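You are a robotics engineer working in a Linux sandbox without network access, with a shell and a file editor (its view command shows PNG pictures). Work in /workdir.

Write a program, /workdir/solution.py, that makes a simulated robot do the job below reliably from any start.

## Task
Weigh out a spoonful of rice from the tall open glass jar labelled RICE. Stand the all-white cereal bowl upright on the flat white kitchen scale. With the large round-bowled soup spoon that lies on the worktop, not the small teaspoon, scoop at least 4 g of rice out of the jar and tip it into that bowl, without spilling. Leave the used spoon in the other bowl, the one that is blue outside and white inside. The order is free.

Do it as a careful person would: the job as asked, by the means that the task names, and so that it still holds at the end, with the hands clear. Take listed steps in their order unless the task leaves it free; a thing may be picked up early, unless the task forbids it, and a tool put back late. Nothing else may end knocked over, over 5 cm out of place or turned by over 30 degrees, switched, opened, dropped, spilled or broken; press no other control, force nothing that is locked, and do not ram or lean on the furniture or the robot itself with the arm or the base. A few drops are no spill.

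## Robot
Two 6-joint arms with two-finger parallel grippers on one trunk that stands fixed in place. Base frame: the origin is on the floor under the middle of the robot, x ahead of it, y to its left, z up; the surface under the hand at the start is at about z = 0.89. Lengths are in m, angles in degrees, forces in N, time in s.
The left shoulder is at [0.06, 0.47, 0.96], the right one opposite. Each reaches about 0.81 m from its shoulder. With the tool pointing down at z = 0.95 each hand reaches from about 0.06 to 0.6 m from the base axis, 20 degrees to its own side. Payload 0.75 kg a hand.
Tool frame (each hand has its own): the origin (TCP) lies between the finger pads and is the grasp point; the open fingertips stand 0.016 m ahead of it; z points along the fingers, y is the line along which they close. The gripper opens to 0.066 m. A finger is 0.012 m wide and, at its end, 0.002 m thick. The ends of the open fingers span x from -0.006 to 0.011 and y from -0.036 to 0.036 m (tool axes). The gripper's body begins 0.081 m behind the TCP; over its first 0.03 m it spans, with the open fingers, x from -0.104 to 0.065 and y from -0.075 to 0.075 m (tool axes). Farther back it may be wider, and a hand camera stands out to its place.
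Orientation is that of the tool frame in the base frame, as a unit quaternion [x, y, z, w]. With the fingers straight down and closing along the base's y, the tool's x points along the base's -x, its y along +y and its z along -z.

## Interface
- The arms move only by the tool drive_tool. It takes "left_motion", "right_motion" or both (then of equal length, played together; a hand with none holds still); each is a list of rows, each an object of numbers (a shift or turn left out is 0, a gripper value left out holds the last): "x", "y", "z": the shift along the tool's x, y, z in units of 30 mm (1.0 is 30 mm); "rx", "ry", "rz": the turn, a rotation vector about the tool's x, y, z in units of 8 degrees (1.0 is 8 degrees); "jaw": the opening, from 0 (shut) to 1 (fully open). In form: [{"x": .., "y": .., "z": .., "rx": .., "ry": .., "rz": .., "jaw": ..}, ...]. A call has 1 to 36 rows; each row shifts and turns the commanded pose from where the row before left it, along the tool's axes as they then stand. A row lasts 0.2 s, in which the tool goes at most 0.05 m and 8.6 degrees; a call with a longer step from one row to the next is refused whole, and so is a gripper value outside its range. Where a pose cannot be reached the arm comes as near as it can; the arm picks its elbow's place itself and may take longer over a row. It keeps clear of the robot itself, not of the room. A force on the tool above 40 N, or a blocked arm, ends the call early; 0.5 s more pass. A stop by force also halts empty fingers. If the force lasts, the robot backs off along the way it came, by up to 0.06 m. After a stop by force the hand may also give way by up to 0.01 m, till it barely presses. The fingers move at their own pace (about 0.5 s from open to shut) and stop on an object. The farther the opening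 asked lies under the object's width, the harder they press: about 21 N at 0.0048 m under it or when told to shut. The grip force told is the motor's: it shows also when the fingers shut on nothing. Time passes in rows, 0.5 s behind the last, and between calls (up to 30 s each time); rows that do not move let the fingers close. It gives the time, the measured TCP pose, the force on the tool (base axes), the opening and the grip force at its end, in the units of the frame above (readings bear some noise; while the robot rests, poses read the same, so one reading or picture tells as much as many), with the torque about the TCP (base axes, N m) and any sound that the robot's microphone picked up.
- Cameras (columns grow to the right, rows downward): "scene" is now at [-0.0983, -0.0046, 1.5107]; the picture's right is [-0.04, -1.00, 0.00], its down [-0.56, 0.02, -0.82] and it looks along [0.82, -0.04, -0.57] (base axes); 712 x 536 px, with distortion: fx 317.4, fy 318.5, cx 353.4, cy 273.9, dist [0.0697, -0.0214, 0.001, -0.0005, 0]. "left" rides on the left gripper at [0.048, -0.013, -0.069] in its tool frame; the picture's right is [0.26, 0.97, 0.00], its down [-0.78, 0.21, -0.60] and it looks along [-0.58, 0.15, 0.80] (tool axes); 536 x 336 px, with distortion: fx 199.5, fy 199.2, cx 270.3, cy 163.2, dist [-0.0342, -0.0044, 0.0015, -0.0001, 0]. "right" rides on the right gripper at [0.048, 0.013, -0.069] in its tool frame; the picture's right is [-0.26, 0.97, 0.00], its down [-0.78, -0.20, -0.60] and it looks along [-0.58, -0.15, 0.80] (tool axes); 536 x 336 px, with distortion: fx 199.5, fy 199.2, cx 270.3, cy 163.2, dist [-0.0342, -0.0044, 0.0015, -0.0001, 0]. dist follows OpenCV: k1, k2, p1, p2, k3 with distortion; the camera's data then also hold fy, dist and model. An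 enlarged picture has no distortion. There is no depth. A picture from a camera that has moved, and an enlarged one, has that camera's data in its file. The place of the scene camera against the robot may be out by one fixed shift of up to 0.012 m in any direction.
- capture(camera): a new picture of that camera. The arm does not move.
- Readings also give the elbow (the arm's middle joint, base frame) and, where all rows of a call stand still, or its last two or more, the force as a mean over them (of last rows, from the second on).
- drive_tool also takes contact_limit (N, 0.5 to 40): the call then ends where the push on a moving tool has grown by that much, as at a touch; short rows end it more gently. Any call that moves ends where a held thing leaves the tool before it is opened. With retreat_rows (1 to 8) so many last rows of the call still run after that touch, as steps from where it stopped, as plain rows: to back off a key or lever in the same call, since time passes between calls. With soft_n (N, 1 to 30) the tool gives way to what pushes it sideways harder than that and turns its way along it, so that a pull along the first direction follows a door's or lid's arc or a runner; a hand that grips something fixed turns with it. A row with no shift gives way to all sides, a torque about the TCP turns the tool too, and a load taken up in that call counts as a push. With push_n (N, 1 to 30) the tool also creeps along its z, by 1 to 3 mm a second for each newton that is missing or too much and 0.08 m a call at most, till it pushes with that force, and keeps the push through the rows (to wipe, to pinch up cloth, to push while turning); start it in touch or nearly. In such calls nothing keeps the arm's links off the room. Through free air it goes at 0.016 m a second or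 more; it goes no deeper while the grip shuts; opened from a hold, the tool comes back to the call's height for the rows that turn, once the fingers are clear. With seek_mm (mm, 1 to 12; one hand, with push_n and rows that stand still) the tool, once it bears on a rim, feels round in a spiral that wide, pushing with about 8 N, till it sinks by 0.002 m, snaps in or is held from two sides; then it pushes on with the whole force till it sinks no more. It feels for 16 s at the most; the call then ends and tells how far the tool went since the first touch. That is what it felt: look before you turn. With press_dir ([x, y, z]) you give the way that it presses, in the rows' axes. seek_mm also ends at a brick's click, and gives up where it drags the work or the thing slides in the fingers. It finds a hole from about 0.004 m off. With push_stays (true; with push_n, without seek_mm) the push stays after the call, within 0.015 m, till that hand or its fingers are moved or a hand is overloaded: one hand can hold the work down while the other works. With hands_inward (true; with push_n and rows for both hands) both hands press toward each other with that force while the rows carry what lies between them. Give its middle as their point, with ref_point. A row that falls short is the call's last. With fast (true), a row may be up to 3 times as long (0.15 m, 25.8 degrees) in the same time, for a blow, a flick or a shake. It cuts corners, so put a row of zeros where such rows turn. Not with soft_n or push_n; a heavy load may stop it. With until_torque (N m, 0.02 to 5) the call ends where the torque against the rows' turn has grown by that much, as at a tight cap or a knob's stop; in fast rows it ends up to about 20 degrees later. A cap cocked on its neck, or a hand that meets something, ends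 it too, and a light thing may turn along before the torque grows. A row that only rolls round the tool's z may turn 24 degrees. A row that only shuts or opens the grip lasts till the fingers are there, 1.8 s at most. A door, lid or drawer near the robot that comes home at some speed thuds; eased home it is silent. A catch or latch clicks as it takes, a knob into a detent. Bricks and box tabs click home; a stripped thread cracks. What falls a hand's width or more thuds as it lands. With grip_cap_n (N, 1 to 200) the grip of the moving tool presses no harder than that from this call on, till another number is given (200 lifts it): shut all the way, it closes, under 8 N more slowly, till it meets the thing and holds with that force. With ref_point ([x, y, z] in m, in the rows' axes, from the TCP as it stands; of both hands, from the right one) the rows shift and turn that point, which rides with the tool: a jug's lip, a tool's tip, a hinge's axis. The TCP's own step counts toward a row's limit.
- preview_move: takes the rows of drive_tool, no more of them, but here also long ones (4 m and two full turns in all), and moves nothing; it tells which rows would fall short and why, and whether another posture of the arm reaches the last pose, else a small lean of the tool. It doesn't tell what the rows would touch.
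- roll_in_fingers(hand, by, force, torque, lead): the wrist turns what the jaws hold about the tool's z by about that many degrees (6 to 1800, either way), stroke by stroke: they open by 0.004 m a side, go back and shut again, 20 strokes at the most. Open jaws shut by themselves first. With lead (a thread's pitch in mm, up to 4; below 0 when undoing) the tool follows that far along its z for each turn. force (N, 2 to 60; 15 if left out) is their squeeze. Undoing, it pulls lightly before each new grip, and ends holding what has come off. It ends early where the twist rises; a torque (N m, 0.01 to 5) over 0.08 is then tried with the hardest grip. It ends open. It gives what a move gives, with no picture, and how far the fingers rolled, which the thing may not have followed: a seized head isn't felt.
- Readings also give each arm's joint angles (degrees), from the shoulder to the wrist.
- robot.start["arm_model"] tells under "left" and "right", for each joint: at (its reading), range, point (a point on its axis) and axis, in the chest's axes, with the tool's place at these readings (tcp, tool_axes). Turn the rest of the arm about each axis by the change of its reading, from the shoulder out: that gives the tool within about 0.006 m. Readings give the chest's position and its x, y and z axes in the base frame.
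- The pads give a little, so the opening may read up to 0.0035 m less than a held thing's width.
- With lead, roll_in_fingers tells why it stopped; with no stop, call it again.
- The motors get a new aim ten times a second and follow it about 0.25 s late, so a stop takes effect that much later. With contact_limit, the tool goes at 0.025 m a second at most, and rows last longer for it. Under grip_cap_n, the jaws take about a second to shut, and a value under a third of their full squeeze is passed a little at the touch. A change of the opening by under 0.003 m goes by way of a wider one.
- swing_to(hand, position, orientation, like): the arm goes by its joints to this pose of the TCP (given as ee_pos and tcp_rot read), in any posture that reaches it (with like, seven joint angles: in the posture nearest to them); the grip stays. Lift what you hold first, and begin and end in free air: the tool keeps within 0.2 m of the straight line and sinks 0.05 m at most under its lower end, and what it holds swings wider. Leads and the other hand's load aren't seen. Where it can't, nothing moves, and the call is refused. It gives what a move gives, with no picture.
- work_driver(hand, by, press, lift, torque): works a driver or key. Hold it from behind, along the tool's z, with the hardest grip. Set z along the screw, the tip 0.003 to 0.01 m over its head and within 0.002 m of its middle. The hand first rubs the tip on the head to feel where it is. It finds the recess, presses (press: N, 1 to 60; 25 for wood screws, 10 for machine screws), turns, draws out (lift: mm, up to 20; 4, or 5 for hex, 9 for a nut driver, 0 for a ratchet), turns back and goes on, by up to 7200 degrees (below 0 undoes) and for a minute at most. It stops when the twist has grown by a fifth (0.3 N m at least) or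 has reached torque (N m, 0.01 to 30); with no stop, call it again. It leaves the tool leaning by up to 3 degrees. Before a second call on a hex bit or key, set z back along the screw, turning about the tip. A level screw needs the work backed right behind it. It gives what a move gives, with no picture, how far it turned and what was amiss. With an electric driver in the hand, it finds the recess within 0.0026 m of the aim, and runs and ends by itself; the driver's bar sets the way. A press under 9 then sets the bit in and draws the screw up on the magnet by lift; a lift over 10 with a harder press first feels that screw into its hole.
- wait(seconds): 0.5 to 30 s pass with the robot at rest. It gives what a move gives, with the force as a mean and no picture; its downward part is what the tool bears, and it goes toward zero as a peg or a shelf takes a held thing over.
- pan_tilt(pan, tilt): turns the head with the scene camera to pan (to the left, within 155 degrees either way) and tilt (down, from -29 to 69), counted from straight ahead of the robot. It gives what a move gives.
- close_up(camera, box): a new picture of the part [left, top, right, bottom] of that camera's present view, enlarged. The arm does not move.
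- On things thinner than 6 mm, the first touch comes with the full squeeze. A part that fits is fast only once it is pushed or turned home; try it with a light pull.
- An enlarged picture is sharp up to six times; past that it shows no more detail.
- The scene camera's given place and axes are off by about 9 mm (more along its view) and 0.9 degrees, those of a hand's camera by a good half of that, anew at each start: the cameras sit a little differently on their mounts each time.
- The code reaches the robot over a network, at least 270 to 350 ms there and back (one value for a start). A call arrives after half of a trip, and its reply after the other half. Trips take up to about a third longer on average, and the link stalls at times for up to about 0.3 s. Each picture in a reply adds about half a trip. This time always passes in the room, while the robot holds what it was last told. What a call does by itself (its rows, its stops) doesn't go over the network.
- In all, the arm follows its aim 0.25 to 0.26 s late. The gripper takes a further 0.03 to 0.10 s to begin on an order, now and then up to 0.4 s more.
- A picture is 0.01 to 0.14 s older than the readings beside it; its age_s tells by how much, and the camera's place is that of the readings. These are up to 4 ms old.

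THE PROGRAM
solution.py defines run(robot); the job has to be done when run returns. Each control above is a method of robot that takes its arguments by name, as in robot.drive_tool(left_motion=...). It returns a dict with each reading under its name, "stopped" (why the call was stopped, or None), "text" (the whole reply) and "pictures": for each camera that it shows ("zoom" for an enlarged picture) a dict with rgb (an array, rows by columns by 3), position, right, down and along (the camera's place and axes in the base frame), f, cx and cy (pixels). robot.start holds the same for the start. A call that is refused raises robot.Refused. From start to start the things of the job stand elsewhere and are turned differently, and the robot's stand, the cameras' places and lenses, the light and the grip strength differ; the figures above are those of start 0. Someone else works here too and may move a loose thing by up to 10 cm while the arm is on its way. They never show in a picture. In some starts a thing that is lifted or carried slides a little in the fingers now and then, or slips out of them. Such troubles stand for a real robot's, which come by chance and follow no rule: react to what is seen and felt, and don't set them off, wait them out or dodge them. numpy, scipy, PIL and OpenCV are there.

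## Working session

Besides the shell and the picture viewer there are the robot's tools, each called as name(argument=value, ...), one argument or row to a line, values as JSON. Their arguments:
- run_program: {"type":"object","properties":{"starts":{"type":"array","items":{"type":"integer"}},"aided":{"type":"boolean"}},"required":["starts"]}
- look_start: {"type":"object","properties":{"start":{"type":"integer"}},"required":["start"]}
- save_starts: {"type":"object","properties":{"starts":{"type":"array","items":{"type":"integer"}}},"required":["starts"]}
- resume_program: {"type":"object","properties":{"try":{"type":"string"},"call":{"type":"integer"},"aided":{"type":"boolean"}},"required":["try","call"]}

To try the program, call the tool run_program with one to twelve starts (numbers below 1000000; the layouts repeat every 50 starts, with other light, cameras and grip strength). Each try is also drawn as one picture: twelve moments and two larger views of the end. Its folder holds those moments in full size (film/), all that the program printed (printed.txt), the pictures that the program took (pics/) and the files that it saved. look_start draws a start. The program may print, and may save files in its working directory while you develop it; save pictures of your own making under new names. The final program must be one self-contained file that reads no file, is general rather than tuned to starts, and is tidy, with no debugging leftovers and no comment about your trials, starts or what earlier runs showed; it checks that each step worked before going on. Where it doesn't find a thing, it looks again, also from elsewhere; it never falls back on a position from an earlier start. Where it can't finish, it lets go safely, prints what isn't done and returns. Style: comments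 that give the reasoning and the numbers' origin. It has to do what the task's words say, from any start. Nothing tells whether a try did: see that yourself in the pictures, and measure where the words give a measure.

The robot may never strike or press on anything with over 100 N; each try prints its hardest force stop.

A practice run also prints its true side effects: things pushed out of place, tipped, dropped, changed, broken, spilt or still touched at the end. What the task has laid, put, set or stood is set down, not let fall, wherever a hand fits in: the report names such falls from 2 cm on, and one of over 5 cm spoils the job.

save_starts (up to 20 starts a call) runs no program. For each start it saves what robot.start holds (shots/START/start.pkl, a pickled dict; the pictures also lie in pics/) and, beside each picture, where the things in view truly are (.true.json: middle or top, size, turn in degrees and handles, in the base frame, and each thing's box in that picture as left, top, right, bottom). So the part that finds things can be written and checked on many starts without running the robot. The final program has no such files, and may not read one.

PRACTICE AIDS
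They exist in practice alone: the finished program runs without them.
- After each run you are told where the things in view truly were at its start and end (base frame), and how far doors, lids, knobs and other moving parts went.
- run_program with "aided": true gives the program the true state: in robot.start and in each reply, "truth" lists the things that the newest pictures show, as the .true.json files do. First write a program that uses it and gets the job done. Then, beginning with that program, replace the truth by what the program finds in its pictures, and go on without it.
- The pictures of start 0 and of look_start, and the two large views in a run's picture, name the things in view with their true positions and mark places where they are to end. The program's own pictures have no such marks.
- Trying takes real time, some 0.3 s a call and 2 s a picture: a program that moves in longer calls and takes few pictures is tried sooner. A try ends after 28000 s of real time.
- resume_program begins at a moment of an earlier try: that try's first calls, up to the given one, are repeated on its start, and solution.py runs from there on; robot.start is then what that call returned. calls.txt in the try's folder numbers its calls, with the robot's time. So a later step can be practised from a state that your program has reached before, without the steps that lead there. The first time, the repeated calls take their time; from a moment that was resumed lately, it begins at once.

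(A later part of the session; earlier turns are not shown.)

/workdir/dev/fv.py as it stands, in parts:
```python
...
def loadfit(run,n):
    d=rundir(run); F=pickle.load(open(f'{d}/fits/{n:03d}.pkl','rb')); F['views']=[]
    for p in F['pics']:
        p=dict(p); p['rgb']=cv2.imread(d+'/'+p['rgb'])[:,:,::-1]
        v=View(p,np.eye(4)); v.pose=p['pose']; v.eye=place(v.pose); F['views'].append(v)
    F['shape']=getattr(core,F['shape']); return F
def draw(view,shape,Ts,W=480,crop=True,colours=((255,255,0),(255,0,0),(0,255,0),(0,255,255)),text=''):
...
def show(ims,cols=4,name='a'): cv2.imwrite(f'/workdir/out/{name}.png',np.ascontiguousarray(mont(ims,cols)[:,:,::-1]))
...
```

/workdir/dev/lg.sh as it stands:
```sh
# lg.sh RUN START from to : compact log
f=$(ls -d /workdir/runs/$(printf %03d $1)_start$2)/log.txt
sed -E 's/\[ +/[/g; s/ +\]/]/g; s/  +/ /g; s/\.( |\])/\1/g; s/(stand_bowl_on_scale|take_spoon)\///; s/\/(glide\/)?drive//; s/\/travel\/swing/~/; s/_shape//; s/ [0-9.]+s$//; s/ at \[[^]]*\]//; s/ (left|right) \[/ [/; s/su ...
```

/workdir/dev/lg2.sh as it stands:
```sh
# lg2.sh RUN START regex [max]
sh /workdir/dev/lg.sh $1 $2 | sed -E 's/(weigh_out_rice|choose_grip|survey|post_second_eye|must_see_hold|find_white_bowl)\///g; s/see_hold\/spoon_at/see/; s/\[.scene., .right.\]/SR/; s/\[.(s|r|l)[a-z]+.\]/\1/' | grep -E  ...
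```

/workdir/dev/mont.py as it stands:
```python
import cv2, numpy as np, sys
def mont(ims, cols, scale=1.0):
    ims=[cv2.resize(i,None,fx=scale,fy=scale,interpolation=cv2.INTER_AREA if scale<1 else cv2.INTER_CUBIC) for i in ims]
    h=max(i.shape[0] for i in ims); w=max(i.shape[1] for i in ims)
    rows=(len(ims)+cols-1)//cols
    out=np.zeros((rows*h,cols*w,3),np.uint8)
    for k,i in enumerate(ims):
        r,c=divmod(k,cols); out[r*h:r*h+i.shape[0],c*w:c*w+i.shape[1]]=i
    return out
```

View /workdir/out/a.png

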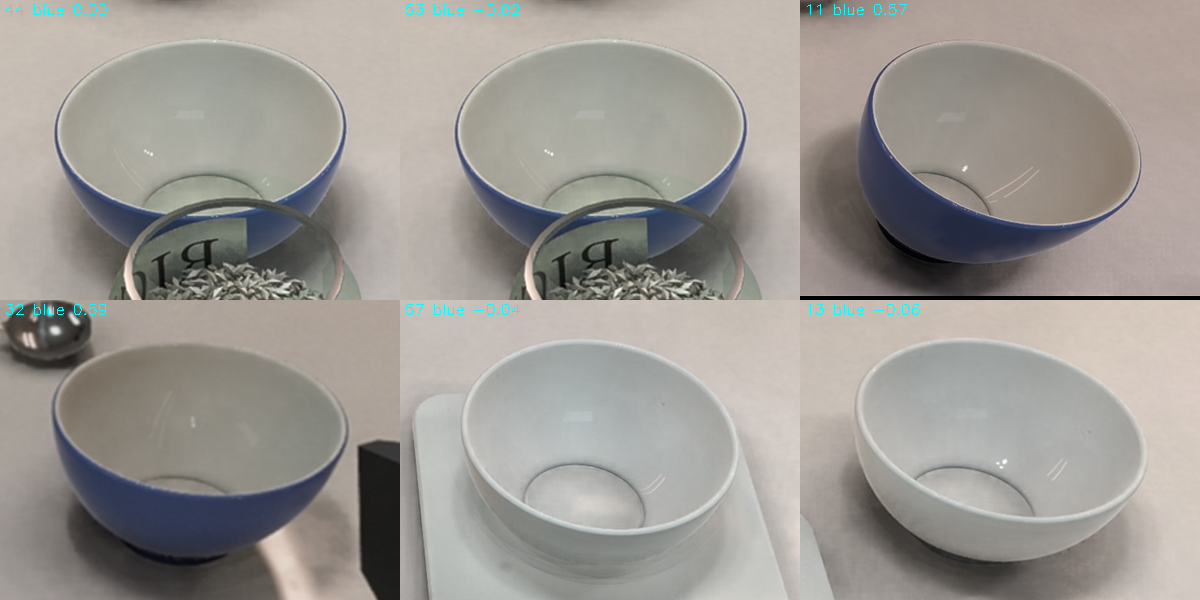

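```bash
cd /workdir/dev; for s in 100 104 114 127 139; do echo == $s; sh lg2.sh 26 $s "steer spoon|>> Set|find/search spoon" | grep -v "two cam\|out of the right" | awk '/find\/search/{l=$0;next}{if(l)print l; l=""; print}' | cut -c1-125; done
```

```text
== 100
F23 find/search spoon s 0.79 moved [-15 -5.9 15] err [-11 4.4 15] rot [-1.3 -1.7 -0.6]
F24 turn_spoon/pinch_spoon/steer spoon l 0.73 moved [-0 -14 -1.1] err [5.3 -5.2 -1.1] rot [2.1 -6.1 -1.6]
F135 find/search spoon s 0.72 moved [-2.3 -1.2 2] err [-1.8 1.9 1.3] rot [18 -0.5 -2.7]
F142 pinch_spoon/steer spoon l 0.45 moved [76 -49 -16] err [77 -44 -17] rot [-10 -2.4 -4.6]
>> Setback: the spoon is no longer where it was
F180 find/search spoon s 0.74 moved [0.1 -1.8 -4.1] err [7.3 9.5 -4.8] rot [18 -0.7 -3.2]
F187 pinch_spoon/steer spoon l 0.43 moved [58 -57 -24] err [61 -47 -25] rot [-17 5.3 -9.1]
>> Setback: the spoon is no longer where it was
== 104
>> Setback: the white bowl is no longer where it was
F28 find/search spoon s 0.61 moved [-13 -9 18] err [-24 -16 18] rot [-0.1 0.6 -6.3]
F35 pinch_spoon/steer spoon l 0.54 moved [-3.8 7.9 -13] err [-10 -0.2 -13] rot [-5.3 -0.4 -1.1]
>> Setback: the left hand lost its hold
F46 find/search spoon s 0.59 moved [4.7 1 -4.6] err [-3.2 -7.1 -4.8] rot [-3.1 0.9 -7.3]
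F53 pinch_spoon/steer spoon l 0.40 moved [69 -124 22] err [61 -133 22] rot [-1.9 8.2 -19]
>> Setback: the spoon is no longer where it was
F64 find/search spoon s 0.61 moved [-1.4 3.1 23] err [-9.3 -4.3 22] rot [-3 -1.1 -0.6]
F71 pinch_spoon/steer spoon l 0.49 moved [-24 -9.1 -13] err [-10 -1.9 -13] rot [-6 -0 -1.9]
== 114
>> Setback: the right hand lost its hold
F28 find/search spoon s 0.91 moved [7 3.8 -8.5] err [-1.1 -3.7 -8.5] rot [-0.3 -2 -2.5]
F35 pinch_spoon/steer spoon l 0.55 moved [32 -25 -24] err [24 -33 -24] rot [-6.2 0.8 -1.6]
>> Setback: the spoon is no longer where it was
F46 find/search spoon s 0.90 moved [6.9 3.5 -8.4] err [-1.2 -3.8 -8.4] rot [-0.2 -2 -2.5]
F53 pinch_spoon/steer spoon l 0.54 moved [26 -21 -22] err [18 -29 -22] rot [-2.1 -0.8 -1.8]
>> Setback: the left hand lost its hold
F64 find/search spoon s 0.93 moved [3.5 1.5 -4] err [-4.7 -5.6 -4.2] rot [-2.6 -0.4 -1.1]
F71 pinch_spoon/steer spoon l 0.53 moved [25 -18 -24] err [17 -26 -25] rot [-2 0.6 -1.7]
== 127
>> Setback: the right hand lost its hold
F28 find/search spoon s 0.88 moved [-12 -8.1 15] err [-4.4 -1.7 15] rot [-0.4 -1.7 -0.6]
F35 pinch_spoon/steer spoon l 0.50 moved [36 -34 -12] err [46 -28 -12] rot [-3.1 -2.1 0.1]
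>> Setback: the spoon is no longer where it was
F46 find/search spoon s 0.88 moved [-4.6 -4.2 7.2] err [3.2 2.3 7.2] rot [-0.6 -1.8 -1.3]
F53 pinch_spoon/steer spoon l 0.51 moved [28 -28 -8] err [38 -23 -8] rot [-5 0.2 0.3]
>> Setback: the spoon is no longer where it was
F64 find/search spoon s 0.89 moved [-4.4 -3.9 7] err [3.3 2.6 7] rot [-0.8 -1.5 -1.1]
F71 pinch_spoon/steer spoon l 0.52 moved [30 -30 -8.9] err [40 -24 -8.9] rot [-4 -1.5 0.3]
>> Setback: the spoon is no longer where it was
F82 find/search spoon s 0.89 moved [-5.5 -4.3 8.1] err [2.2 2 8.1] rot [-1 -0.9 -0.4]
F89 pinch_spoon/steer spoon l 0.55 moved [23 -24 -5.6] err [32 -18 -5.6] rot [-5.1 -0.4 0]
== 139
F18 find/search spoon s 0.90 moved [-0.6 -0.8 0.7] err [-3.5 -6.7 0.7] rot [-1.5 -2 -1]
F19 turn_spoon/pinch_spoon/steer spoon l 0.71 moved [3.4 4.1 12] err [0.6 -2 12] rot [-1.7 -1.5 0.3]
F21 find/search spoon s 0.74 moved [7.4 5.2 -7.8] err [3 -1.2 -7.8] rot [0.8 -1.8 -2.2]
F28 pinch_spoon/steer spoon l 0.50 moved [24 -6.2 -5.4] err [20 -12 -5.4] rot [-1.4 -2.8 0.2]
>> Setback: the left arm was stopped: stopped in row 1 (left hand): the force on the tool passed its limit at 40 N (the readi
F39 find/search spoon s 0.69 moved [7.7 4.3 -10] err [2.7 -0.8 -10] rot [-15 2.3 -1.3]
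F46 pinch_spoon/steer spoon l 0.43 moved [53 -21 -20] err [46 -28 -20] rot [-10 -4.8 -1]
>> Setback: the spoon is no longer where it was
F57 find/search spoon s 0.67 moved [6.6 2.3 -8.9] err [2.1 -2.1 -9.6] rot [-15 1.6 -1.9]
F64 pinch_spoon/steer spoon l 0.45 moved [56 -23 -22] err [50 -30 -23] rot [-10 -5.2 -0.8]
>> Setback: the spoon is no longer where it was
F75 find/search spoon s 0.68 moved [9 5.3 -11] err [4.2 0.2 -12] rot [-15 2.1 -1.5]
F82 pinch_spoon/steer spoon l 0.43 moved [63 -27 -24] err [56 -34 -25] rot [-10 -5 -0.7]
>> Setback: the spoon is no longer where it was
F93 find/search spoon s 0.68 moved [8.2 4.5 -11] err [3.5 -0.3 -11] rot [-15 2.4 -1.2]
F100 pinch_spoon/steer spoon l 0.46 moved [-4 12 6.1] err [-10 5 5.4] rot [-10 -3.5 -0.1]
```

```bash
cd /workdir/dev; python3 - <<'E'
from fv import *
ims=[]
for r,n in (('26_100',142),('26_114',35),('26_127',35),('26_139',46),('26_104',53),('26_104',71),('26_139',19),('26_100',24)):
    F=loadfit(r,n); v=F['views'][0]; T=F['res'][0][1]
    im=draw(v,F['shape'],[T,F['true']],1072,crop=False,text='')[:440,330:730].copy(); cv2.putText(im,f'{r} {n}',(4,430),0,.6,(0,255,255),1); ims.append(im)
show(ims,4)
E
sh lg2.sh 26 139 "." 200 | grep -A12 "^F28"
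```

```text
F28 pinch_spoon/steer spoon l 0.50 moved [24 -6.2 -5.4] err [20 -12 -5.4] rot [-1.4 -2.8 0.2]
 [73] t=140 pinch_spoon [389 426 936] q[-10 -15 144 67 34 -98] F[-0.4 2.3 6.9] gap 40 
 [74] t=142 pinch_spoon/reach [391 427 919] q[-10 -11 145 73 32 -105] F[0.2 3.7 7] gap 40 
 [75] t=144 pinch_spoon/press_down [391 426 908] q[-10 -9 146 79 31 -111] F[-6.6 2.1 7.7] gap 40 
 [76] t=147 pinch_spoon/press_down [391 426 908] q[-10 -9 146 79 31 -112] F[-7.1 1.9 11] gap 40 
 [77] t=149 pinch_spoon/grip/set_jaw [390 423 907] q[-10 -9 146 80 32 -113] F[0.9 0.3 0.4] gap 17 stopped in row 1 (left hand): the force on the tool 
>> Setback: the left arm was stopped: stopped in row 1 (left hand): the force on the tool passed its limit at 40 N (the readings are from after the st
 [78] t=151 set_jaw [390 422 907] q[-10 -9 146 79 32 -112] F[-2.5 0.8 1.5] gap 39 
 [79] t=153 rise [363 439 973] q[-16 -24 143 55 44 -87] F[4 -2.1 -9.6] gap 39 
 [80] t=156 park~ [274 -602 1196] q[-42 -25 90 14 100 -38] F[8.9 -6.2 10] gap 65 
 [81] t=158 park~ [274 602 1190] q[-42 -25 91 14 100 -39] F[3.7 0.4 -7.2] gap 39 
F29 find/search scale s 0.62 moved [-56 27 0] err [-4.5 -2.4 0] rot [0 0 -1]
F30 find/search scale s 0.86 moved [5.5 1 -8.9] err [1 -1.4 -8.9] rot [0.5 0 -0.1]
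```

View /workdir/out/a.png

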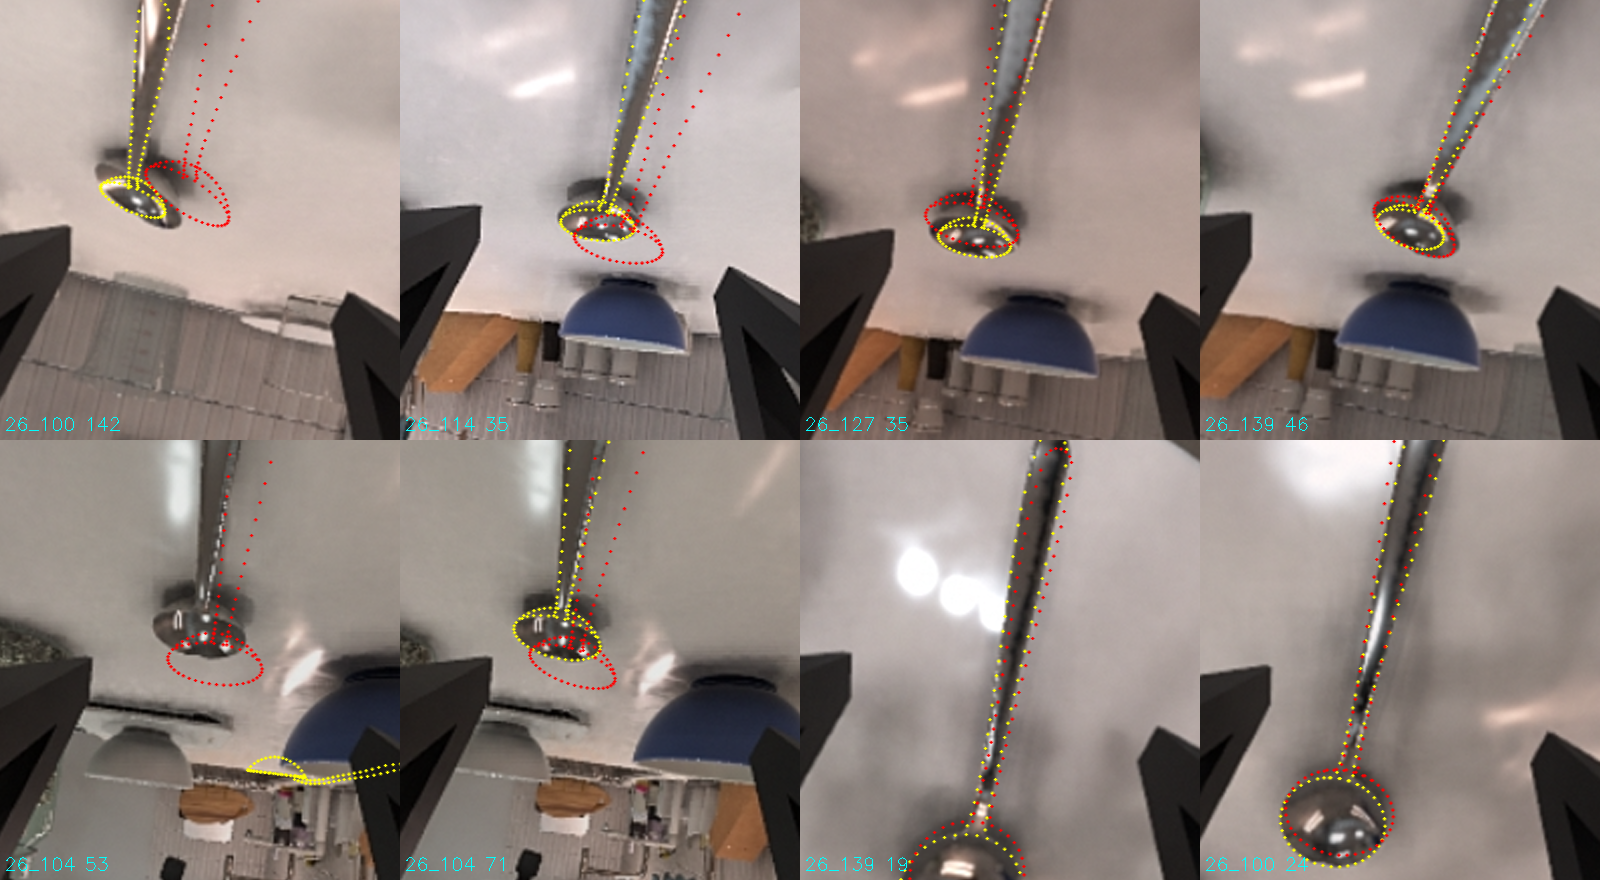

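```bash
cd /workdir/dev; sh lg2.sh 26 127 "." 400 | grep -A40 "^F89" | grep -v "see ring\|see bowl\|find/search \(sc\|jar\)" | cut -c1-135; for s in 104 114; do sh lg2.sh 26 $s "." 400 | grep -B3 "lost its hold"| cut -c1-135; done
```

```text
F89 pinch_spoon/steer spoon l 0.55 moved [23 -24 -5.6] err [32 -18 -5.6] rot [-5.1 -0.4 0]
 [173] t=309 pinch_spoon [339 325 935] q[21 -23 151 52 13 -61] F[-11 7.2 -0.3] gap 40 
 [174] t=310 pinch_spoon/reach [341 323 919] q[21 -19 152 83 10 -93] F[3.2 -0.8 2.6] gap 40 
 [175] t=313 pinch_spoon/press_down [343 323 911] q[21 -17 154 106 10 -115] F[-1.3 2.6 7.1] gap 40 
 [176] t=316 pinch_spoon/press_down [344 323 911] q[21 -17 154 107 10 -117] F[-4.6 0.6 8.8] gap 40 
 [177] t=318 pinch_spoon/grip/set_jaw [340 318 910] q[22 -17 154 105 10 -114] F[-6.4 -3.4 5.2] gap 5.6 
 [178] t=320 pinch_spoon [341 322 930] q[21 -22 151 64 11 -73] F[-2.4 -4.8 -8] gap 5.5 
 [179] t=321 glide [342 323 964] q[21 -27 147 36 18 -45] F[0.5 -3.7 -11] gap 5.5 
 [180] t=323 scoop/carry~ [325 330 1065] q[21 -46 147 35 18 -44] F[6.7 -4.8 1.1] gap 5.5 
 [181] t=324 scoop/carry~ [247 269 1165] q[47 -43 118 0 58 -0] F[-3.1 6.5 -12] gap 5.5 
 [182] t=326 scoop/carry~ [267 245 1116] q[47 -33 117 -0 58 0] F[-7.4 4 -8.9] gap 5.5 
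F91 scoop/see held_spoon SR 0.54 moved [-26 22 5.4] err [-3.8 -1.6 1.5] rot [-3.5 -1.2 0]
 [185] t=331 scoop/reach [305 213 1122] q[44 -6 86 5 91 2] F[-11 8.9 -12] gap 5.5 
F93 scoop/see held_spoon SR 0.64 moved [-0.3 5.1 -1.6] err [-4.2 3.5 -0.9] rot [-6.9 -0.9 -1]
 [188] t=335 scoop/reach [305 207 1122] q[44 -5 84 5 92 3] F[-9.7 11 -11] gap 5.5 
 [189] t=337 scoop [313 200 1093] q[45 8 74 4 107 6] F[-12 12 -12] gap 5.5 
F95 scoop/see held_spoon SR 0.63 moved [-0.2 0.3 -1.5] err [-3.6 3.4 0.5] rot [-1.3 -2.4 -1.3]
 [192] t=347 scoop [297 218 1097] q[43 -23 112 8 59 -2] F[8.3 -10 7.8] gap 5.7 
 [193] t=348 scoop [297 222 1115] q[42 -25 111 8 58 -3] F[-1.2 -0.6 -8] gap 5.5 
 [194] t=352 pour/carry [312 59 1116] q[69 7 78 -29 71 63] F[-4.5 16 -10] gap 5.6 
F97 pour/see held_spoon SR 0.33 moved [-6.8 11 -6] err [-6.2 11 -1.9] rot [7.9 6.7 13]
F98 pour/see/<genexpr> held_spoon s 0.36 moved [-29 -6.9 -17] err [-28 -6.6 -12] rot [13 -5.2 -8]
F99 pour/see/<genexpr> held_spoon r 0.47 moved [-2.3 -16 6.3] err [-1.6 -15 8.6] rot [-6.4 0.8 3.3]
 [197] t=364 pour [317 49 1021] q[78 40 57 -57 107 18] F[-5.5 25 -5.7] gap 5.7 
 [198] t=366 pour [317 47 1021] q[80 43 61 -71 108 2] F[1 -5.3 5.3] gap 5.7 
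 [199] t=372 pour [316 59 1112] q[68 7 78 -27 71 62] F[-6.1 13 -10] gap 5.5 
 [200] t=375 pour/park/carry~ [359 542 1159] q[-18 -30 106 8 69 -2] F[11 1.1 7.5] gap 5.5 
F100 weigh/read_scale display s 0.95 moved [-6.8 2.2 -4.1] err [0.6 5.2 -4.1] rot [0 0 0.2]
>> grams 259
 [203] t=379 lay_spoon_in_blue_bowl/carry~ [542 269 1030] q[21 23 65 5 78 2] F[-21 9 -10] gap 5.5 
F102 lay_spoon_in_blue_bowl/see held_spoon SR 0.44 moved [-4.1 11 -2.6] err [-3.7 5.7 2.2] rot [-2.5 -4.1 -6.5]
F103 lay_spoon_in_blue_bowl/see/<genexpr> held_spoon s 0.53 moved [15 -43 -15] err [15 -48 -10] rot [-17 -5.9 -8.3]
F104 lay_spoon_in_blue_bowl/see/<genexpr> held_spoon r 0.51 moved [-2.4 31 -0.8] err [-3.1 26 4] rot [-22 -7.4 -1.8]
 [206] t=387 lay_spoon_in_blue_bowl [537 311 970] q[16 20 82 8 64 -6] F[6.6 -2.4 6.3] gap 5.5 
 [207] t=388 lay_spoon_in_blue_bowl/reach [537 312 969] q[16 20 82 6 63 -5] F[6 -1 5.8] gap 5.5 
 [208] t=390 lay_spoon_in_blue_bowl/release/set_jaw [537 311 968] q[16 20 82 6 63 -5] F[1.9 -0.1 1.7] gap 26 
 [75] t=142 pinch_spoon/grip/set_jaw [474 391 901] q[-9 23 101 48 72 -122] F[1.3 4.2 8.3] gap 8.9 
 [76] t=144 pinch_spoon [470 390 915] q[-9 22 100 46 75 -120] F[-1.5 0.4 -10] gap 8.9 
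 [77] t=146 glide [472 390 952] q[-9 19 97 46 80 -115] F[-4.7 0.5 -0.1] gap 0.1 stopped in row 3 (left hand): the held thing left the t
>> Setback: the left hand lost its hold
 [17] t=34 reach [325 -431 934] q[8 -22 138 1 48 -94] F[0.8 -1.5 7] gap 46 
 [18] t=36 grip/set_jaw [325 -431 933] q[8 -22 138 1 47 -94] F[5.4 0.9 8] gap 10 
 [19] t=38 reach [324 -431 981] q[8 -25 131 0 58 -93] F[1.8 -0.2 -12] gap 3.8 
>> Setback: the right hand lost its hold
--
 [113] t=205 pinch_spoon/grip/set_jaw [345 307 911] q[22 -15 151 95 13 -108] F[-5.1 -4.9 4.4] gap 7.0 
 [114] t=206 pinch_spoon [347 309 933] q[21 -19 148 64 14 -77] F[0.8 -3.2 -7.5] gap 7.0 
 [115] t=208 glide [347 310 967] q[21 -24 145 42 20 -54] F[0.3 -4.5 -9.8] gap 8.9 
>> Setback: the left hand lost its hold
```

```bash
cd /workdir/dev; wc -l src/*; cat src/a_geom.py src/b_things.py
```

```text
  103 src/a_geom.py
  105 src/b_things.py
  201 src/c_vision.py
  220 src/d_arm.py
  175 src/e_eyes.py
  448 src/f_job.py
 1252 total
"""Weigh out a spoonful of rice.

The right hand stands the white bowl on the scale and then holds its camera as a
second eye beside the scene camera. The left hand takes the soup spoon, scoops,
tips the rice into the bowl till the scale shows enough, and lays the spoon in
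the blue bowl.

The arms lie up to 2 cm and 6 degrees from where they are read, so every close
move is steered by pictures taken just before it: the outline of each thing is
fitted to the edges in them. Poses are 4 x 4 matrices in the base frame; lengths
are in m and angles in degrees.
"""
from collections import namedtuple
from contextlib import suppress
from itertools import product

import cv2
import numpy as np
from scipy.optimize import least_squares
from scipy.spatial.transform import Rotation

inv, norm = np.linalg.inv, np.linalg.norm
RNG = np.random.default_rng(0)


class Setback(Exception):
    """A step didn't work; after a new look it can be tried again."""


# ---------------------------------------------------------------- geometry

def shift(*xyz):
    T = np.eye(4)
    T[:3, 3] = np.hstack(xyz)
    return T


def rot(axis, degrees=1.0):
    """A turn about "x", "y" or "z", or by a multiple of a rotation vector."""
    if isinstance(axis, str):
        axis = np.eye(3)["xyz".index(axis)]
    T = np.eye(4)
    T[:3, :3] = Rotation.from_rotvec(np.multiply(axis, degrees), degrees=True).as_matrix()
    return T


def place(T):
    return T[:3, 3]


def turn_of(T):
    return Rotation.from_matrix(T[:3, :3]).as_rotvec(degrees=True)


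def apply(T, points):
    return np.asarray(points) @ T[:3, :3].T + T[:3, 3]


def unit(v):
    return v / norm(v, axis=-1, keepdims=True)


def bearing(v):
    return np.degrees(np.arctan2(v[1], v[0]))


def wrap(degrees):
    return (degrees + 180) % 360 - 180


def apart(A, B):
    """The distance between two poses, seen from above."""
    return norm(A[:2, 3] - B[:2, 3])


def blend(A, B, share):
    T = A @ rot(turn_of(inv(A) @ B), share)
    T[:3, 3] = place(A) + share * (place(B) - place(A))
    return T


def between(poses, step, turn):
    """Close-set poses on straight lines through the given ones."""
    out = poses[:1]
    for A, B in zip(poses, poses[1:]):
        n = int(max(norm(place(B) - place(A)) / step, norm(turn_of(inv(A) @ B)) / turn)) + 1
        out += [blend(A, B, (k + 1) / n) for k in range(n)]
    return out


def lattice(xs, ys, zs):
    return np.array(list(product(xs, ys, zs)), float)


def distance_to(points, posts):
    """Each point's distance to the nearest upright cylinder (x, y, radius, top)."""
    posts = np.reshape(posts, (-1, 4))
    side = norm(points[:, None, :2] - posts[:, :2], axis=2) - posts[:, 2]
    above = points[:, None, 2] - posts[:, 3]
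    outside = np.hypot(np.maximum(side, 0), np.maximum(above, 0))
    return (outside + np.minimum(np.maximum(side, above), 0)).min(1, initial=1.0)


# -------------------------------------------------------------- the things
# Sizes are measured on the things. A shape is a function of the eye's place in
# the thing's frame; it gives the edges seen from there as rows of a point and
# a direction.

TABLE = 0.89

# Bowls: the origin is the middle of the rim.
BOWL_HEIGHT, BOWL_RADIUS = 0.061, 0.0641
BOWL_WALL = ((0.0650, 0), (0.0634, -0.010), (0.0590, -0.022), (0.0508, -0.036), (0.040, -0.047), (0.030, -0.054))

# Jar: its glass mouth is nearly invisible, so the origin is the middle of the
# wire ring round its neck. The rice lies 0.05 m under the mouth.
RING_HEIGHT, RING_RADIUS = 0.1425, 0.0363
MOUTH_OVER_RING, MOUTH_RADIUS = 0.0155, 0.0325
JAR_RADIUS, JAR_TOP = 0.045, TABLE + RING_HEIGHT + MOUTH_OVER_RING

# Scale: the origin is the middle of the pan; the display lies toward -x.
SCALE_HEIGHT, SCALE_FRONT, DISPLAY_X = 0.018, -0.128, -0.104

# Spoon: the origin is the middle of its dish at rim level, x points to the tip.
# The handle is given as x, z and half its width.
DISH = np.array([0.024, 0.0225, 0.0135])
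HANDLE = np.array([(-0.025, 0.0010, 0.0034), (-0.034, 0.0023, 0.0026), (-0.044, 0.0033, 0.0026),
                   (-0.058, 0.0019, 0.0027), (-0.078, -0.0023, 0.0035), (-0.098, -0.0059, 0.0044),
                   (-0.115, -0.0101, 0.0054), (-0.132, -0.0121, 0.0059), (-0.147, -0.0111, 0.0048)])
SPOON_POINTS = np.r_[lattice((-0.015, 0.02), (-0.018, 0.018), (-0.008,)), lattice((-0.05, -0.1, -0.15), (0,), (-0.01,))]


def ring(radius, z=0.0):
    a = np.linspace(0, 2 * np.pi, 48, endpoint=False)
    return np.c_[radius * np.cos(a), radius * np.sin(a), np.full(48, z)]


def line(points, step, closed=False):
    """Evenly spaced edge points along a line."""
    if closed:
        points = np.r_[points, points[:1]]
    s = np.r_[0, np.cumsum(norm(np.diff(points, axis=0), axis=1))]
    t = np.linspace(0, s[-1], round(s[-1] / step) + 2)
    p = np.column_stack([np.interp(t, s, column) for column in points.T])
    return np.c_[(p[1:] + p[:-1]) / 2, unit(np.diff(p, axis=0))]


def silhouette(points, eye, step):
    """The outline of a convex body."""
    ahead = unit(points.mean(0) - eye)
    right, down = np.linalg.svd(ahead[None])[2][1:]
    rays = points - eye
    flat = np.c_[rays @ right, rays @ down] / (rays @ ahead)[:, None]
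    hull = cv2.convexHull(np.float32(1000 * flat), returnPoints=False)[:, 0]
    return line(points[hull], step, closed=True)


def strip(middle, eye, half_width, half_height):
    """Both edges of a rod with an oval cross-section."""
    across = unit(np.cross(middle[:, :3] - eye, middle[:, 3:]))
    level = (across * unit(np.cross((0, 0, 1), middle[:, 3:]))).sum(1) ** 2
    half = np.sqrt(half_width ** 2 * level + half_height ** 2 * (1 - level))[:, None]
    return np.vstack([np.c_[middle[:, :3] + side * half * across, middle[:, 3:]] for side in (1, -1)])


def bowl_shape(eye):
    wall = silhouette(np.vstack([ring(r, z) for r, z in BOWL_WALL]), eye, 0.008)
    return np.r_[strip(line(ring(BOWL_RADIUS), 0.01, closed=True), eye, 0.0011, 0.0011), wall[wall[:, 2] < -0.004]]


def ring_shape(eye):
    return strip(line(ring(RING_RADIUS), 0.005, closed=True), eye, 0.0012, 0.0012)


def jar_shape(eye):
    """The ring, and the sides and foot of the rice under it."""
    rice = silhouette(np.r_[ring(0.042, -0.035), ring(0.042, 0.004 - RING_HEIGHT)], eye, 0.005)
    return np.r_[ring_shape(eye), rice[rice[:, 2] < -0.037]]


def display_shape(eye):
    """The display and the tare button beside it."""
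    display = lattice((-0.012, 0.012), (-0.030, 0.030), (0,))[[0, 1, 3, 2]] + (DISPLAY_X, 0, 0)
    button = ring(0.009, 0.002) + (DISPLAY_X, -0.055, 0)
    return np.r_[line(display, 0.004, closed=True), line(button, 0.003, closed=True)]


def scale_shape(eye):
    corners = np.vstack([ring(0.02) + c for c in lattice((SCALE_FRONT + 0.02, 0.072), (-0.065, 0.065), (-0.001,))])
    return np.r_[display_shape(eye), silhouette(corners, eye, 0.014)]


def spoon_shape(eye):
    dish = np.vstack([ring(np.sqrt(1 - k ** 1.3), -k) for k in (0, 0.2, 0.45, 0.7, 0.9, 0.99)]) * DISH
    outer, rim = silhouette(dish, eye, 0.004), line(dish[:48], 0.004, closed=True)
    inner = rim[norm(rim[:, None, :3] - outer[:, :3], axis=2).min(1) > 0.003]
    middle = line(np.insert(HANDLE[:, :2], 1, 0, axis=1), 0.005)
    sides = strip(middle, eye, np.interp(-middle[:, 0], -HANDLE[:, 0], HANDLE[:, 2]), 0.0012)
    end = line(ring(HANDLE[-1, 2])[14:35] + np.insert(HANDLE[-1, :2], 1, 0), 0.002)
    return np.r_[outer, inner, sides, end]


def held_spoon_shape(eye):
    """The part of the spoon that lies ahead of the fingers."""
    edges = spoon_shape(eye)
    return edges[edges[:, 0] > -0.09]
```

```bash
cd /workdir/dev; cat src/c_vision.py
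```

```text
# ------------------------------------------------------------------ seeing

class View:
    """One picture, free of distortion, with the camera's pose."""

    def __init__(self, picture, fix):
        self.picture = picture
        self.pose = shift(picture["position"])
        axes = np.c_[picture["right"], picture["down"], picture["along"]]
        self.pose[:3, :3] = Rotation.from_matrix(axes).as_matrix()
        self.pose = fix @ self.pose
        self.eye = place(self.pose)
        self.rgb = np.ascontiguousarray(picture["rgb"], np.uint8)
        self.f, self.centre = picture["f"], np.array([picture["cx"], picture["cy"]])
        self.lens = np.array([[self.f, 0, self.centre[0]], [0, picture.get("fy", self.f), self.centre[1]], [0, 0, 1]])
        self.dist = np.array(picture.get("dist", np.zeros(5)), float)
        if self.dist.any():
            # Doubled in size too, so that both edges of a thin handle show.
            self.f, self.centre = 2 * self.f, 2 * self.centre
            plain = np.array([[self.f, 0, self.centre[0]], [0, self.f, self.centre[1]], [0, 0, 1]])
            size = (2 * self.rgb.shape[1], 2 * self.rgb.shape[0])
            maps = cv2.initUndistortRectifyMap(self.lens, self.dist, None, plain, size, cv2.CV_32FC1)
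            self.rgb = cv2.remap(self.rgb, *maps, cv2.INTER_CUBIC, borderMode=cv2.BORDER_REPLICATE)
        self.edges, self.fields = self.find_edges(), {}

    def find_edges(self):
        """Thin edges, each as the cosine and sine of twice its direction.

        Faint and strong edges count alike once they stand out of the grain, so
        the light doesn't matter. When they are blurred, edges that run all ways,
        as in the rice, cancel out.
        """
        image = cv2.GaussianBlur(np.float32(self.rgb), (0, 0), 1.2)
        gx, gy = (cv2.Sobel(image, -1, *order, scale=1 / 8) for order in ((1, 0), (0, 1)))
        cos, sin = (gx * gx - gy * gy).mean(2), (2 * gx * gy).mean(2)
        power, angle = np.hypot(cos, sin), np.arctan2(sin, cos) / 2
        v, u = np.indices(power.shape, np.float32)
        crest = np.ones(power.shape, bool)
        for side in (1, -1):
            crest &= power >= cv2.remap(power, u + side * np.cos(angle), v + side * np.sin(angle), cv2.INTER_LINEAR)
        grain = 4 * np.sqrt(np.percentile(power, 30)) + 0.004 * image.mean(2) + 0.01
        return np.float32(np.dstack([-cos, -sin]) * (crest / (power + grain ** 2))[..., None])

    def field(self, blur):
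        """The edges blurred by about so many pixels; a clean edge keeps the height 1."""
        sigma = 1.2 * 2 ** (max(0, round(2 * np.log2(blur / 1.2))) / 2)
        if sigma not in self.fields:
            self.fields[sigma] = cv2.GaussianBlur(self.edges, (0, 0), sigma) * np.float32(np.sqrt(2 * np.pi) * sigma)
        return self.fields[sigma]

    def pixels(self, points):
        p = apply(inv(self.pose), points)
        return self.centre + self.f * p[..., :2] / np.maximum(p[..., 2:], 1e-3)

    def sample(self, image, points):
        return cv2.remap(image, np.float32(self.pixels(points)[None]), None, cv2.INTER_LINEAR)[0].astype(float)

    def box_round(self, points):
        """The part of the camera's own picture that holds these points."""
        uv = cv2.projectPoints(apply(inv(self.pose), points), np.zeros(3), np.zeros(3), self.lens, self.dist)[0][:, 0]
        size = np.array(np.shape(self.picture["rgb"])[1::-1])
        half = size / 2 * np.clip((np.ptp(uv, axis=0) / size).max(), 1 / 6, 1)  # sharp up to six times
        middle = np.clip((uv.min(0) + uv.max(0)) / 2, half, size - half)
        return [int(v) for v in np.r_[middle - half, middle + half]]

    def trace(self, poses, edges):
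        """Where a shape's edges lie at each pose, which way they run, and how far off they are."""
        local, edges = np.float32(inv(self.pose) @ poses), np.float32(edges)
        p = local[:, :3, :3] @ edges[:, :3].T + local[:, :3, 3:]
        d = local[:, :3, :3] @ edges[:, 3:].T
        depth = np.maximum(p[:, 2], 1e-3)
        x, y = p[:, 0] / depth, p[:, 1] / depth
        dx, dy = d[:, 0] - x * d[:, 2], d[:, 1] - y * d[:, 2]
        length = np.sqrt(dx * dx + dy * dy + 1e-12)
        return x, y, dx / length, dy / length, depth

    def support(self, poses, edges, blur):
        """For each pose, the share of the shape's edges that the picture shows within blur (m)."""
        x, y, dx, dy, depth = self.trace(poses, edges)
        field = self.field(blur * self.f / max(np.median(depth[:, 0]), 0.1))
        e = cv2.remap(field, np.float32(self.f * x + self.centre[0]), np.float32(self.f * y + self.centre[1]),
                      cv2.INTER_LINEAR)
        return np.minimum((dx * dx - dy * dy) * e[..., 0] + 2 * dx * dy * e[..., 1], 1).mean(1)

    def shows(self, shape, T):
        return self.support(T[None], shape(apply(inv(T), self.eye)), 0.001)[0]


def fit(views, shape, guess, spread, coarse=0.004, fine=0.001, tries=15000):
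    """The poses at which a shape fits the views, as (support, pose), the best first.

    spread bounds the search round the guess: three shifts and three turns in the
    guess's axes. Random poses are tried on blurred edges; the best of them then
    climb, each by itself, while the blur shrinks from coarse to fine.
    """
    spread = np.array(spread, float)

    def poses_of(steps):
        poses = np.tile(guess, (len(steps), 1, 1))
        poses[:, :3, 3] += steps[:, :3] @ guess[:3, :3].T
        poses[:, :3, :3] = guess[:3, :3] @ Rotation.from_rotvec(steps[:, 3:], degrees=True).as_matrix()
        return poses

    def edges_at(step):
        return [shape(apply(inv(poses_of(step[None])[0]), view.eye)) for view in views]

    def rate(steps, edges, blur):
        parts = map(poses_of, np.array_split(steps, 1 + len(steps) // 4000))
        support = np.hstack([np.mean([v.support(p, e, blur) for v, e in zip(views, edges)], axis=0) for p in parts])
        return support - (np.abs(steps) > spread).any(1)

    def climb(steps, edges, blurs, brood):
        # Moves are drawn so that each of them shifts the outline by about the blur.
        tiny = np.repeat([1e-4, 0.05], 3)
        nudged, slopes = poses_of(steps[0] + np.r_[np.zeros((1, 6)), np.diag(tiny)]), []
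        for view, e in zip(views, edges):
            x, y, dx, dy, depth = view.trace(nudged, e)
            slopes.append(((x[1:] - x[0]) * dy[0] - (y[1:] - y[0]) * dx[0]) * depth[0] * (spread / tiny)[:, None])
        slopes = np.hstack(slopes)
        for blur in blurs:
            root = np.linalg.cholesky(inv(slopes @ slopes.T / slopes.shape[1] / blur ** 2 + 9 * np.eye(6)))
            size = RNG.choice([0.15, 0.3, 0.6], (len(steps), brood, 1))
            size[:, 0] = 0
            tried = steps[:, None] + size * (RNG.standard_normal((len(steps), brood, 6)) @ root.T) * spread
            support = rate(tried.reshape(-1, 6), edges, blur).reshape(len(steps), brood)
            steps = tried[np.arange(len(steps)), support.argmax(1)]
        return steps, support.max(1)

    def best_distinct(steps, support, count):
        steps = steps[np.argsort(-support)[:40 * count]]
        marks = np.c_[steps[:, :3], 0.05 * np.radians(steps[:, 3:])]
        chosen, left = [], np.arange(len(steps))
        while len(left) and len(chosen) < count:
            chosen.append(left[0])
            left = left[norm(marks[left] - marks[left[0]], axis=1) > 2 * coarse]
        return steps[chosen]

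    edges = edges_at(np.zeros(6))
    steps = RNG.uniform(-1, 1, (tries, 6)) * spread
    steps = best_distinct(steps, rate(steps, edges, coarse), 80)
    middle = max(fine, coarse / 2.5)
    found = []
    for step in best_distinct(*climb(steps, edges, np.geomspace(coarse, middle, 10), 24), 8):
        for blurs in (np.geomspace(middle, fine, 6), [fine] * 4):
            (step,), (support,) = climb(step[None], edges_at(step), blurs, 100)
        found.append((float(support), poses_of(step[None])[0]))
    return sorted(found, key=lambda f: -f[0])


def blueness(view, bowl):
    """How much bluer a bowl's near outer wall is than its far inner wall (log of a ratio)."""
    facing = bowl @ rot("z", bearing(apply(inv(bowl), view.eye)))
    near = np.roll(ring(0.062, -0.014), 5, axis=0)[:11]
    outside, inside = (np.median(view.sample(view.rgb, apply(facing, near * side)), axis=0) + 3
                       for side in ((1, 1, 1), (-0.95, 0.95, 1)))
    return np.log(outside[2] / outside[0] * inside[0] / inside[2])


def graininess(view, jar):
    """The share of edge pixels in the jar's lower half: rice is full of them, bare glass isn't."""
    across = np.linspace(-0.02, 0.02, 9)
    inside = apply(jar, lattice(across, across, np.linspace(-0.11, -0.06, 9)))
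    return view.sample(norm(view.edges, axis=2), inside).mean()


def darkness(view, spoon):
    """How much light a spoon gives back against what lies round it; steel on the white worktop gives half."""
    along = np.linspace(-0.06, -0.14, 9)
    on = np.r_[ring(0.016, -0.003)[::3], lattice(along, (0,), (-0.005,))]
    off = np.r_[ring(0.034, -0.01)[::3], lattice(along, (-0.018, 0.018), (-0.01,))]
    on, off = (np.median(view.sample(view.rgb, apply(spoon, points))) for points in (on, off))
    return (on + 1) / (off + 1)


# The display's digits from 0 to 9, each stretched to 9 by 12 cells.
FONT = """
@@FONT@@
"""
GLYPHS = [cv2.resize(np.float32([[".+#".find(c) for c in row] for row in FONT.split()[digit::10]]), (27, 36))
          for digit in range(10)]


def grams_on(view, scale):
    """The number on the display, or None."""
    cells = lattice(DISPLAY_X + np.linspace(0.011, -0.011, 88), np.linspace(0.028, -0.028, 224), (0,))
    grey = view.sample(view.rgb, apply(scale, cells)).mean(1).reshape(88, 224)
    ink = grey < 0.62 * cv2.blur(cv2.dilate(grey, np.ones((21, 21))), (21, 21))
    columns = np.flatnonzero(ink.sum(0) > 2)
    if len(columns) < 30:
        return None
    number = ink[:, columns[0]:columns[np.diff(columns).argmax()] + 1]  # the widest gap is that before the unit
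    number = number[number.sum(1) > 2]
    count = round(number.shape[1] / (0.78 * len(number) + 1))  # digits nearly touch, but all are equally wide
    if not 0 < count < 5:
        return None
    number = np.pad(cv2.resize(np.float32(number), (27 * count, 36), interpolation=cv2.INTER_AREA), ((2, 2), (5, 5)))
    likeness = np.array([[cv2.matchTemplate(number[:, 27 * k:27 * k + 37], glyph, cv2.TM_CCOEFF_NORMED).max()
                          for glyph in GLYPHS] for k in range(count)])
    return int("".join(map(str, likeness.argmax(1)))) if likeness.max(1).min() > 0.75 else None
```

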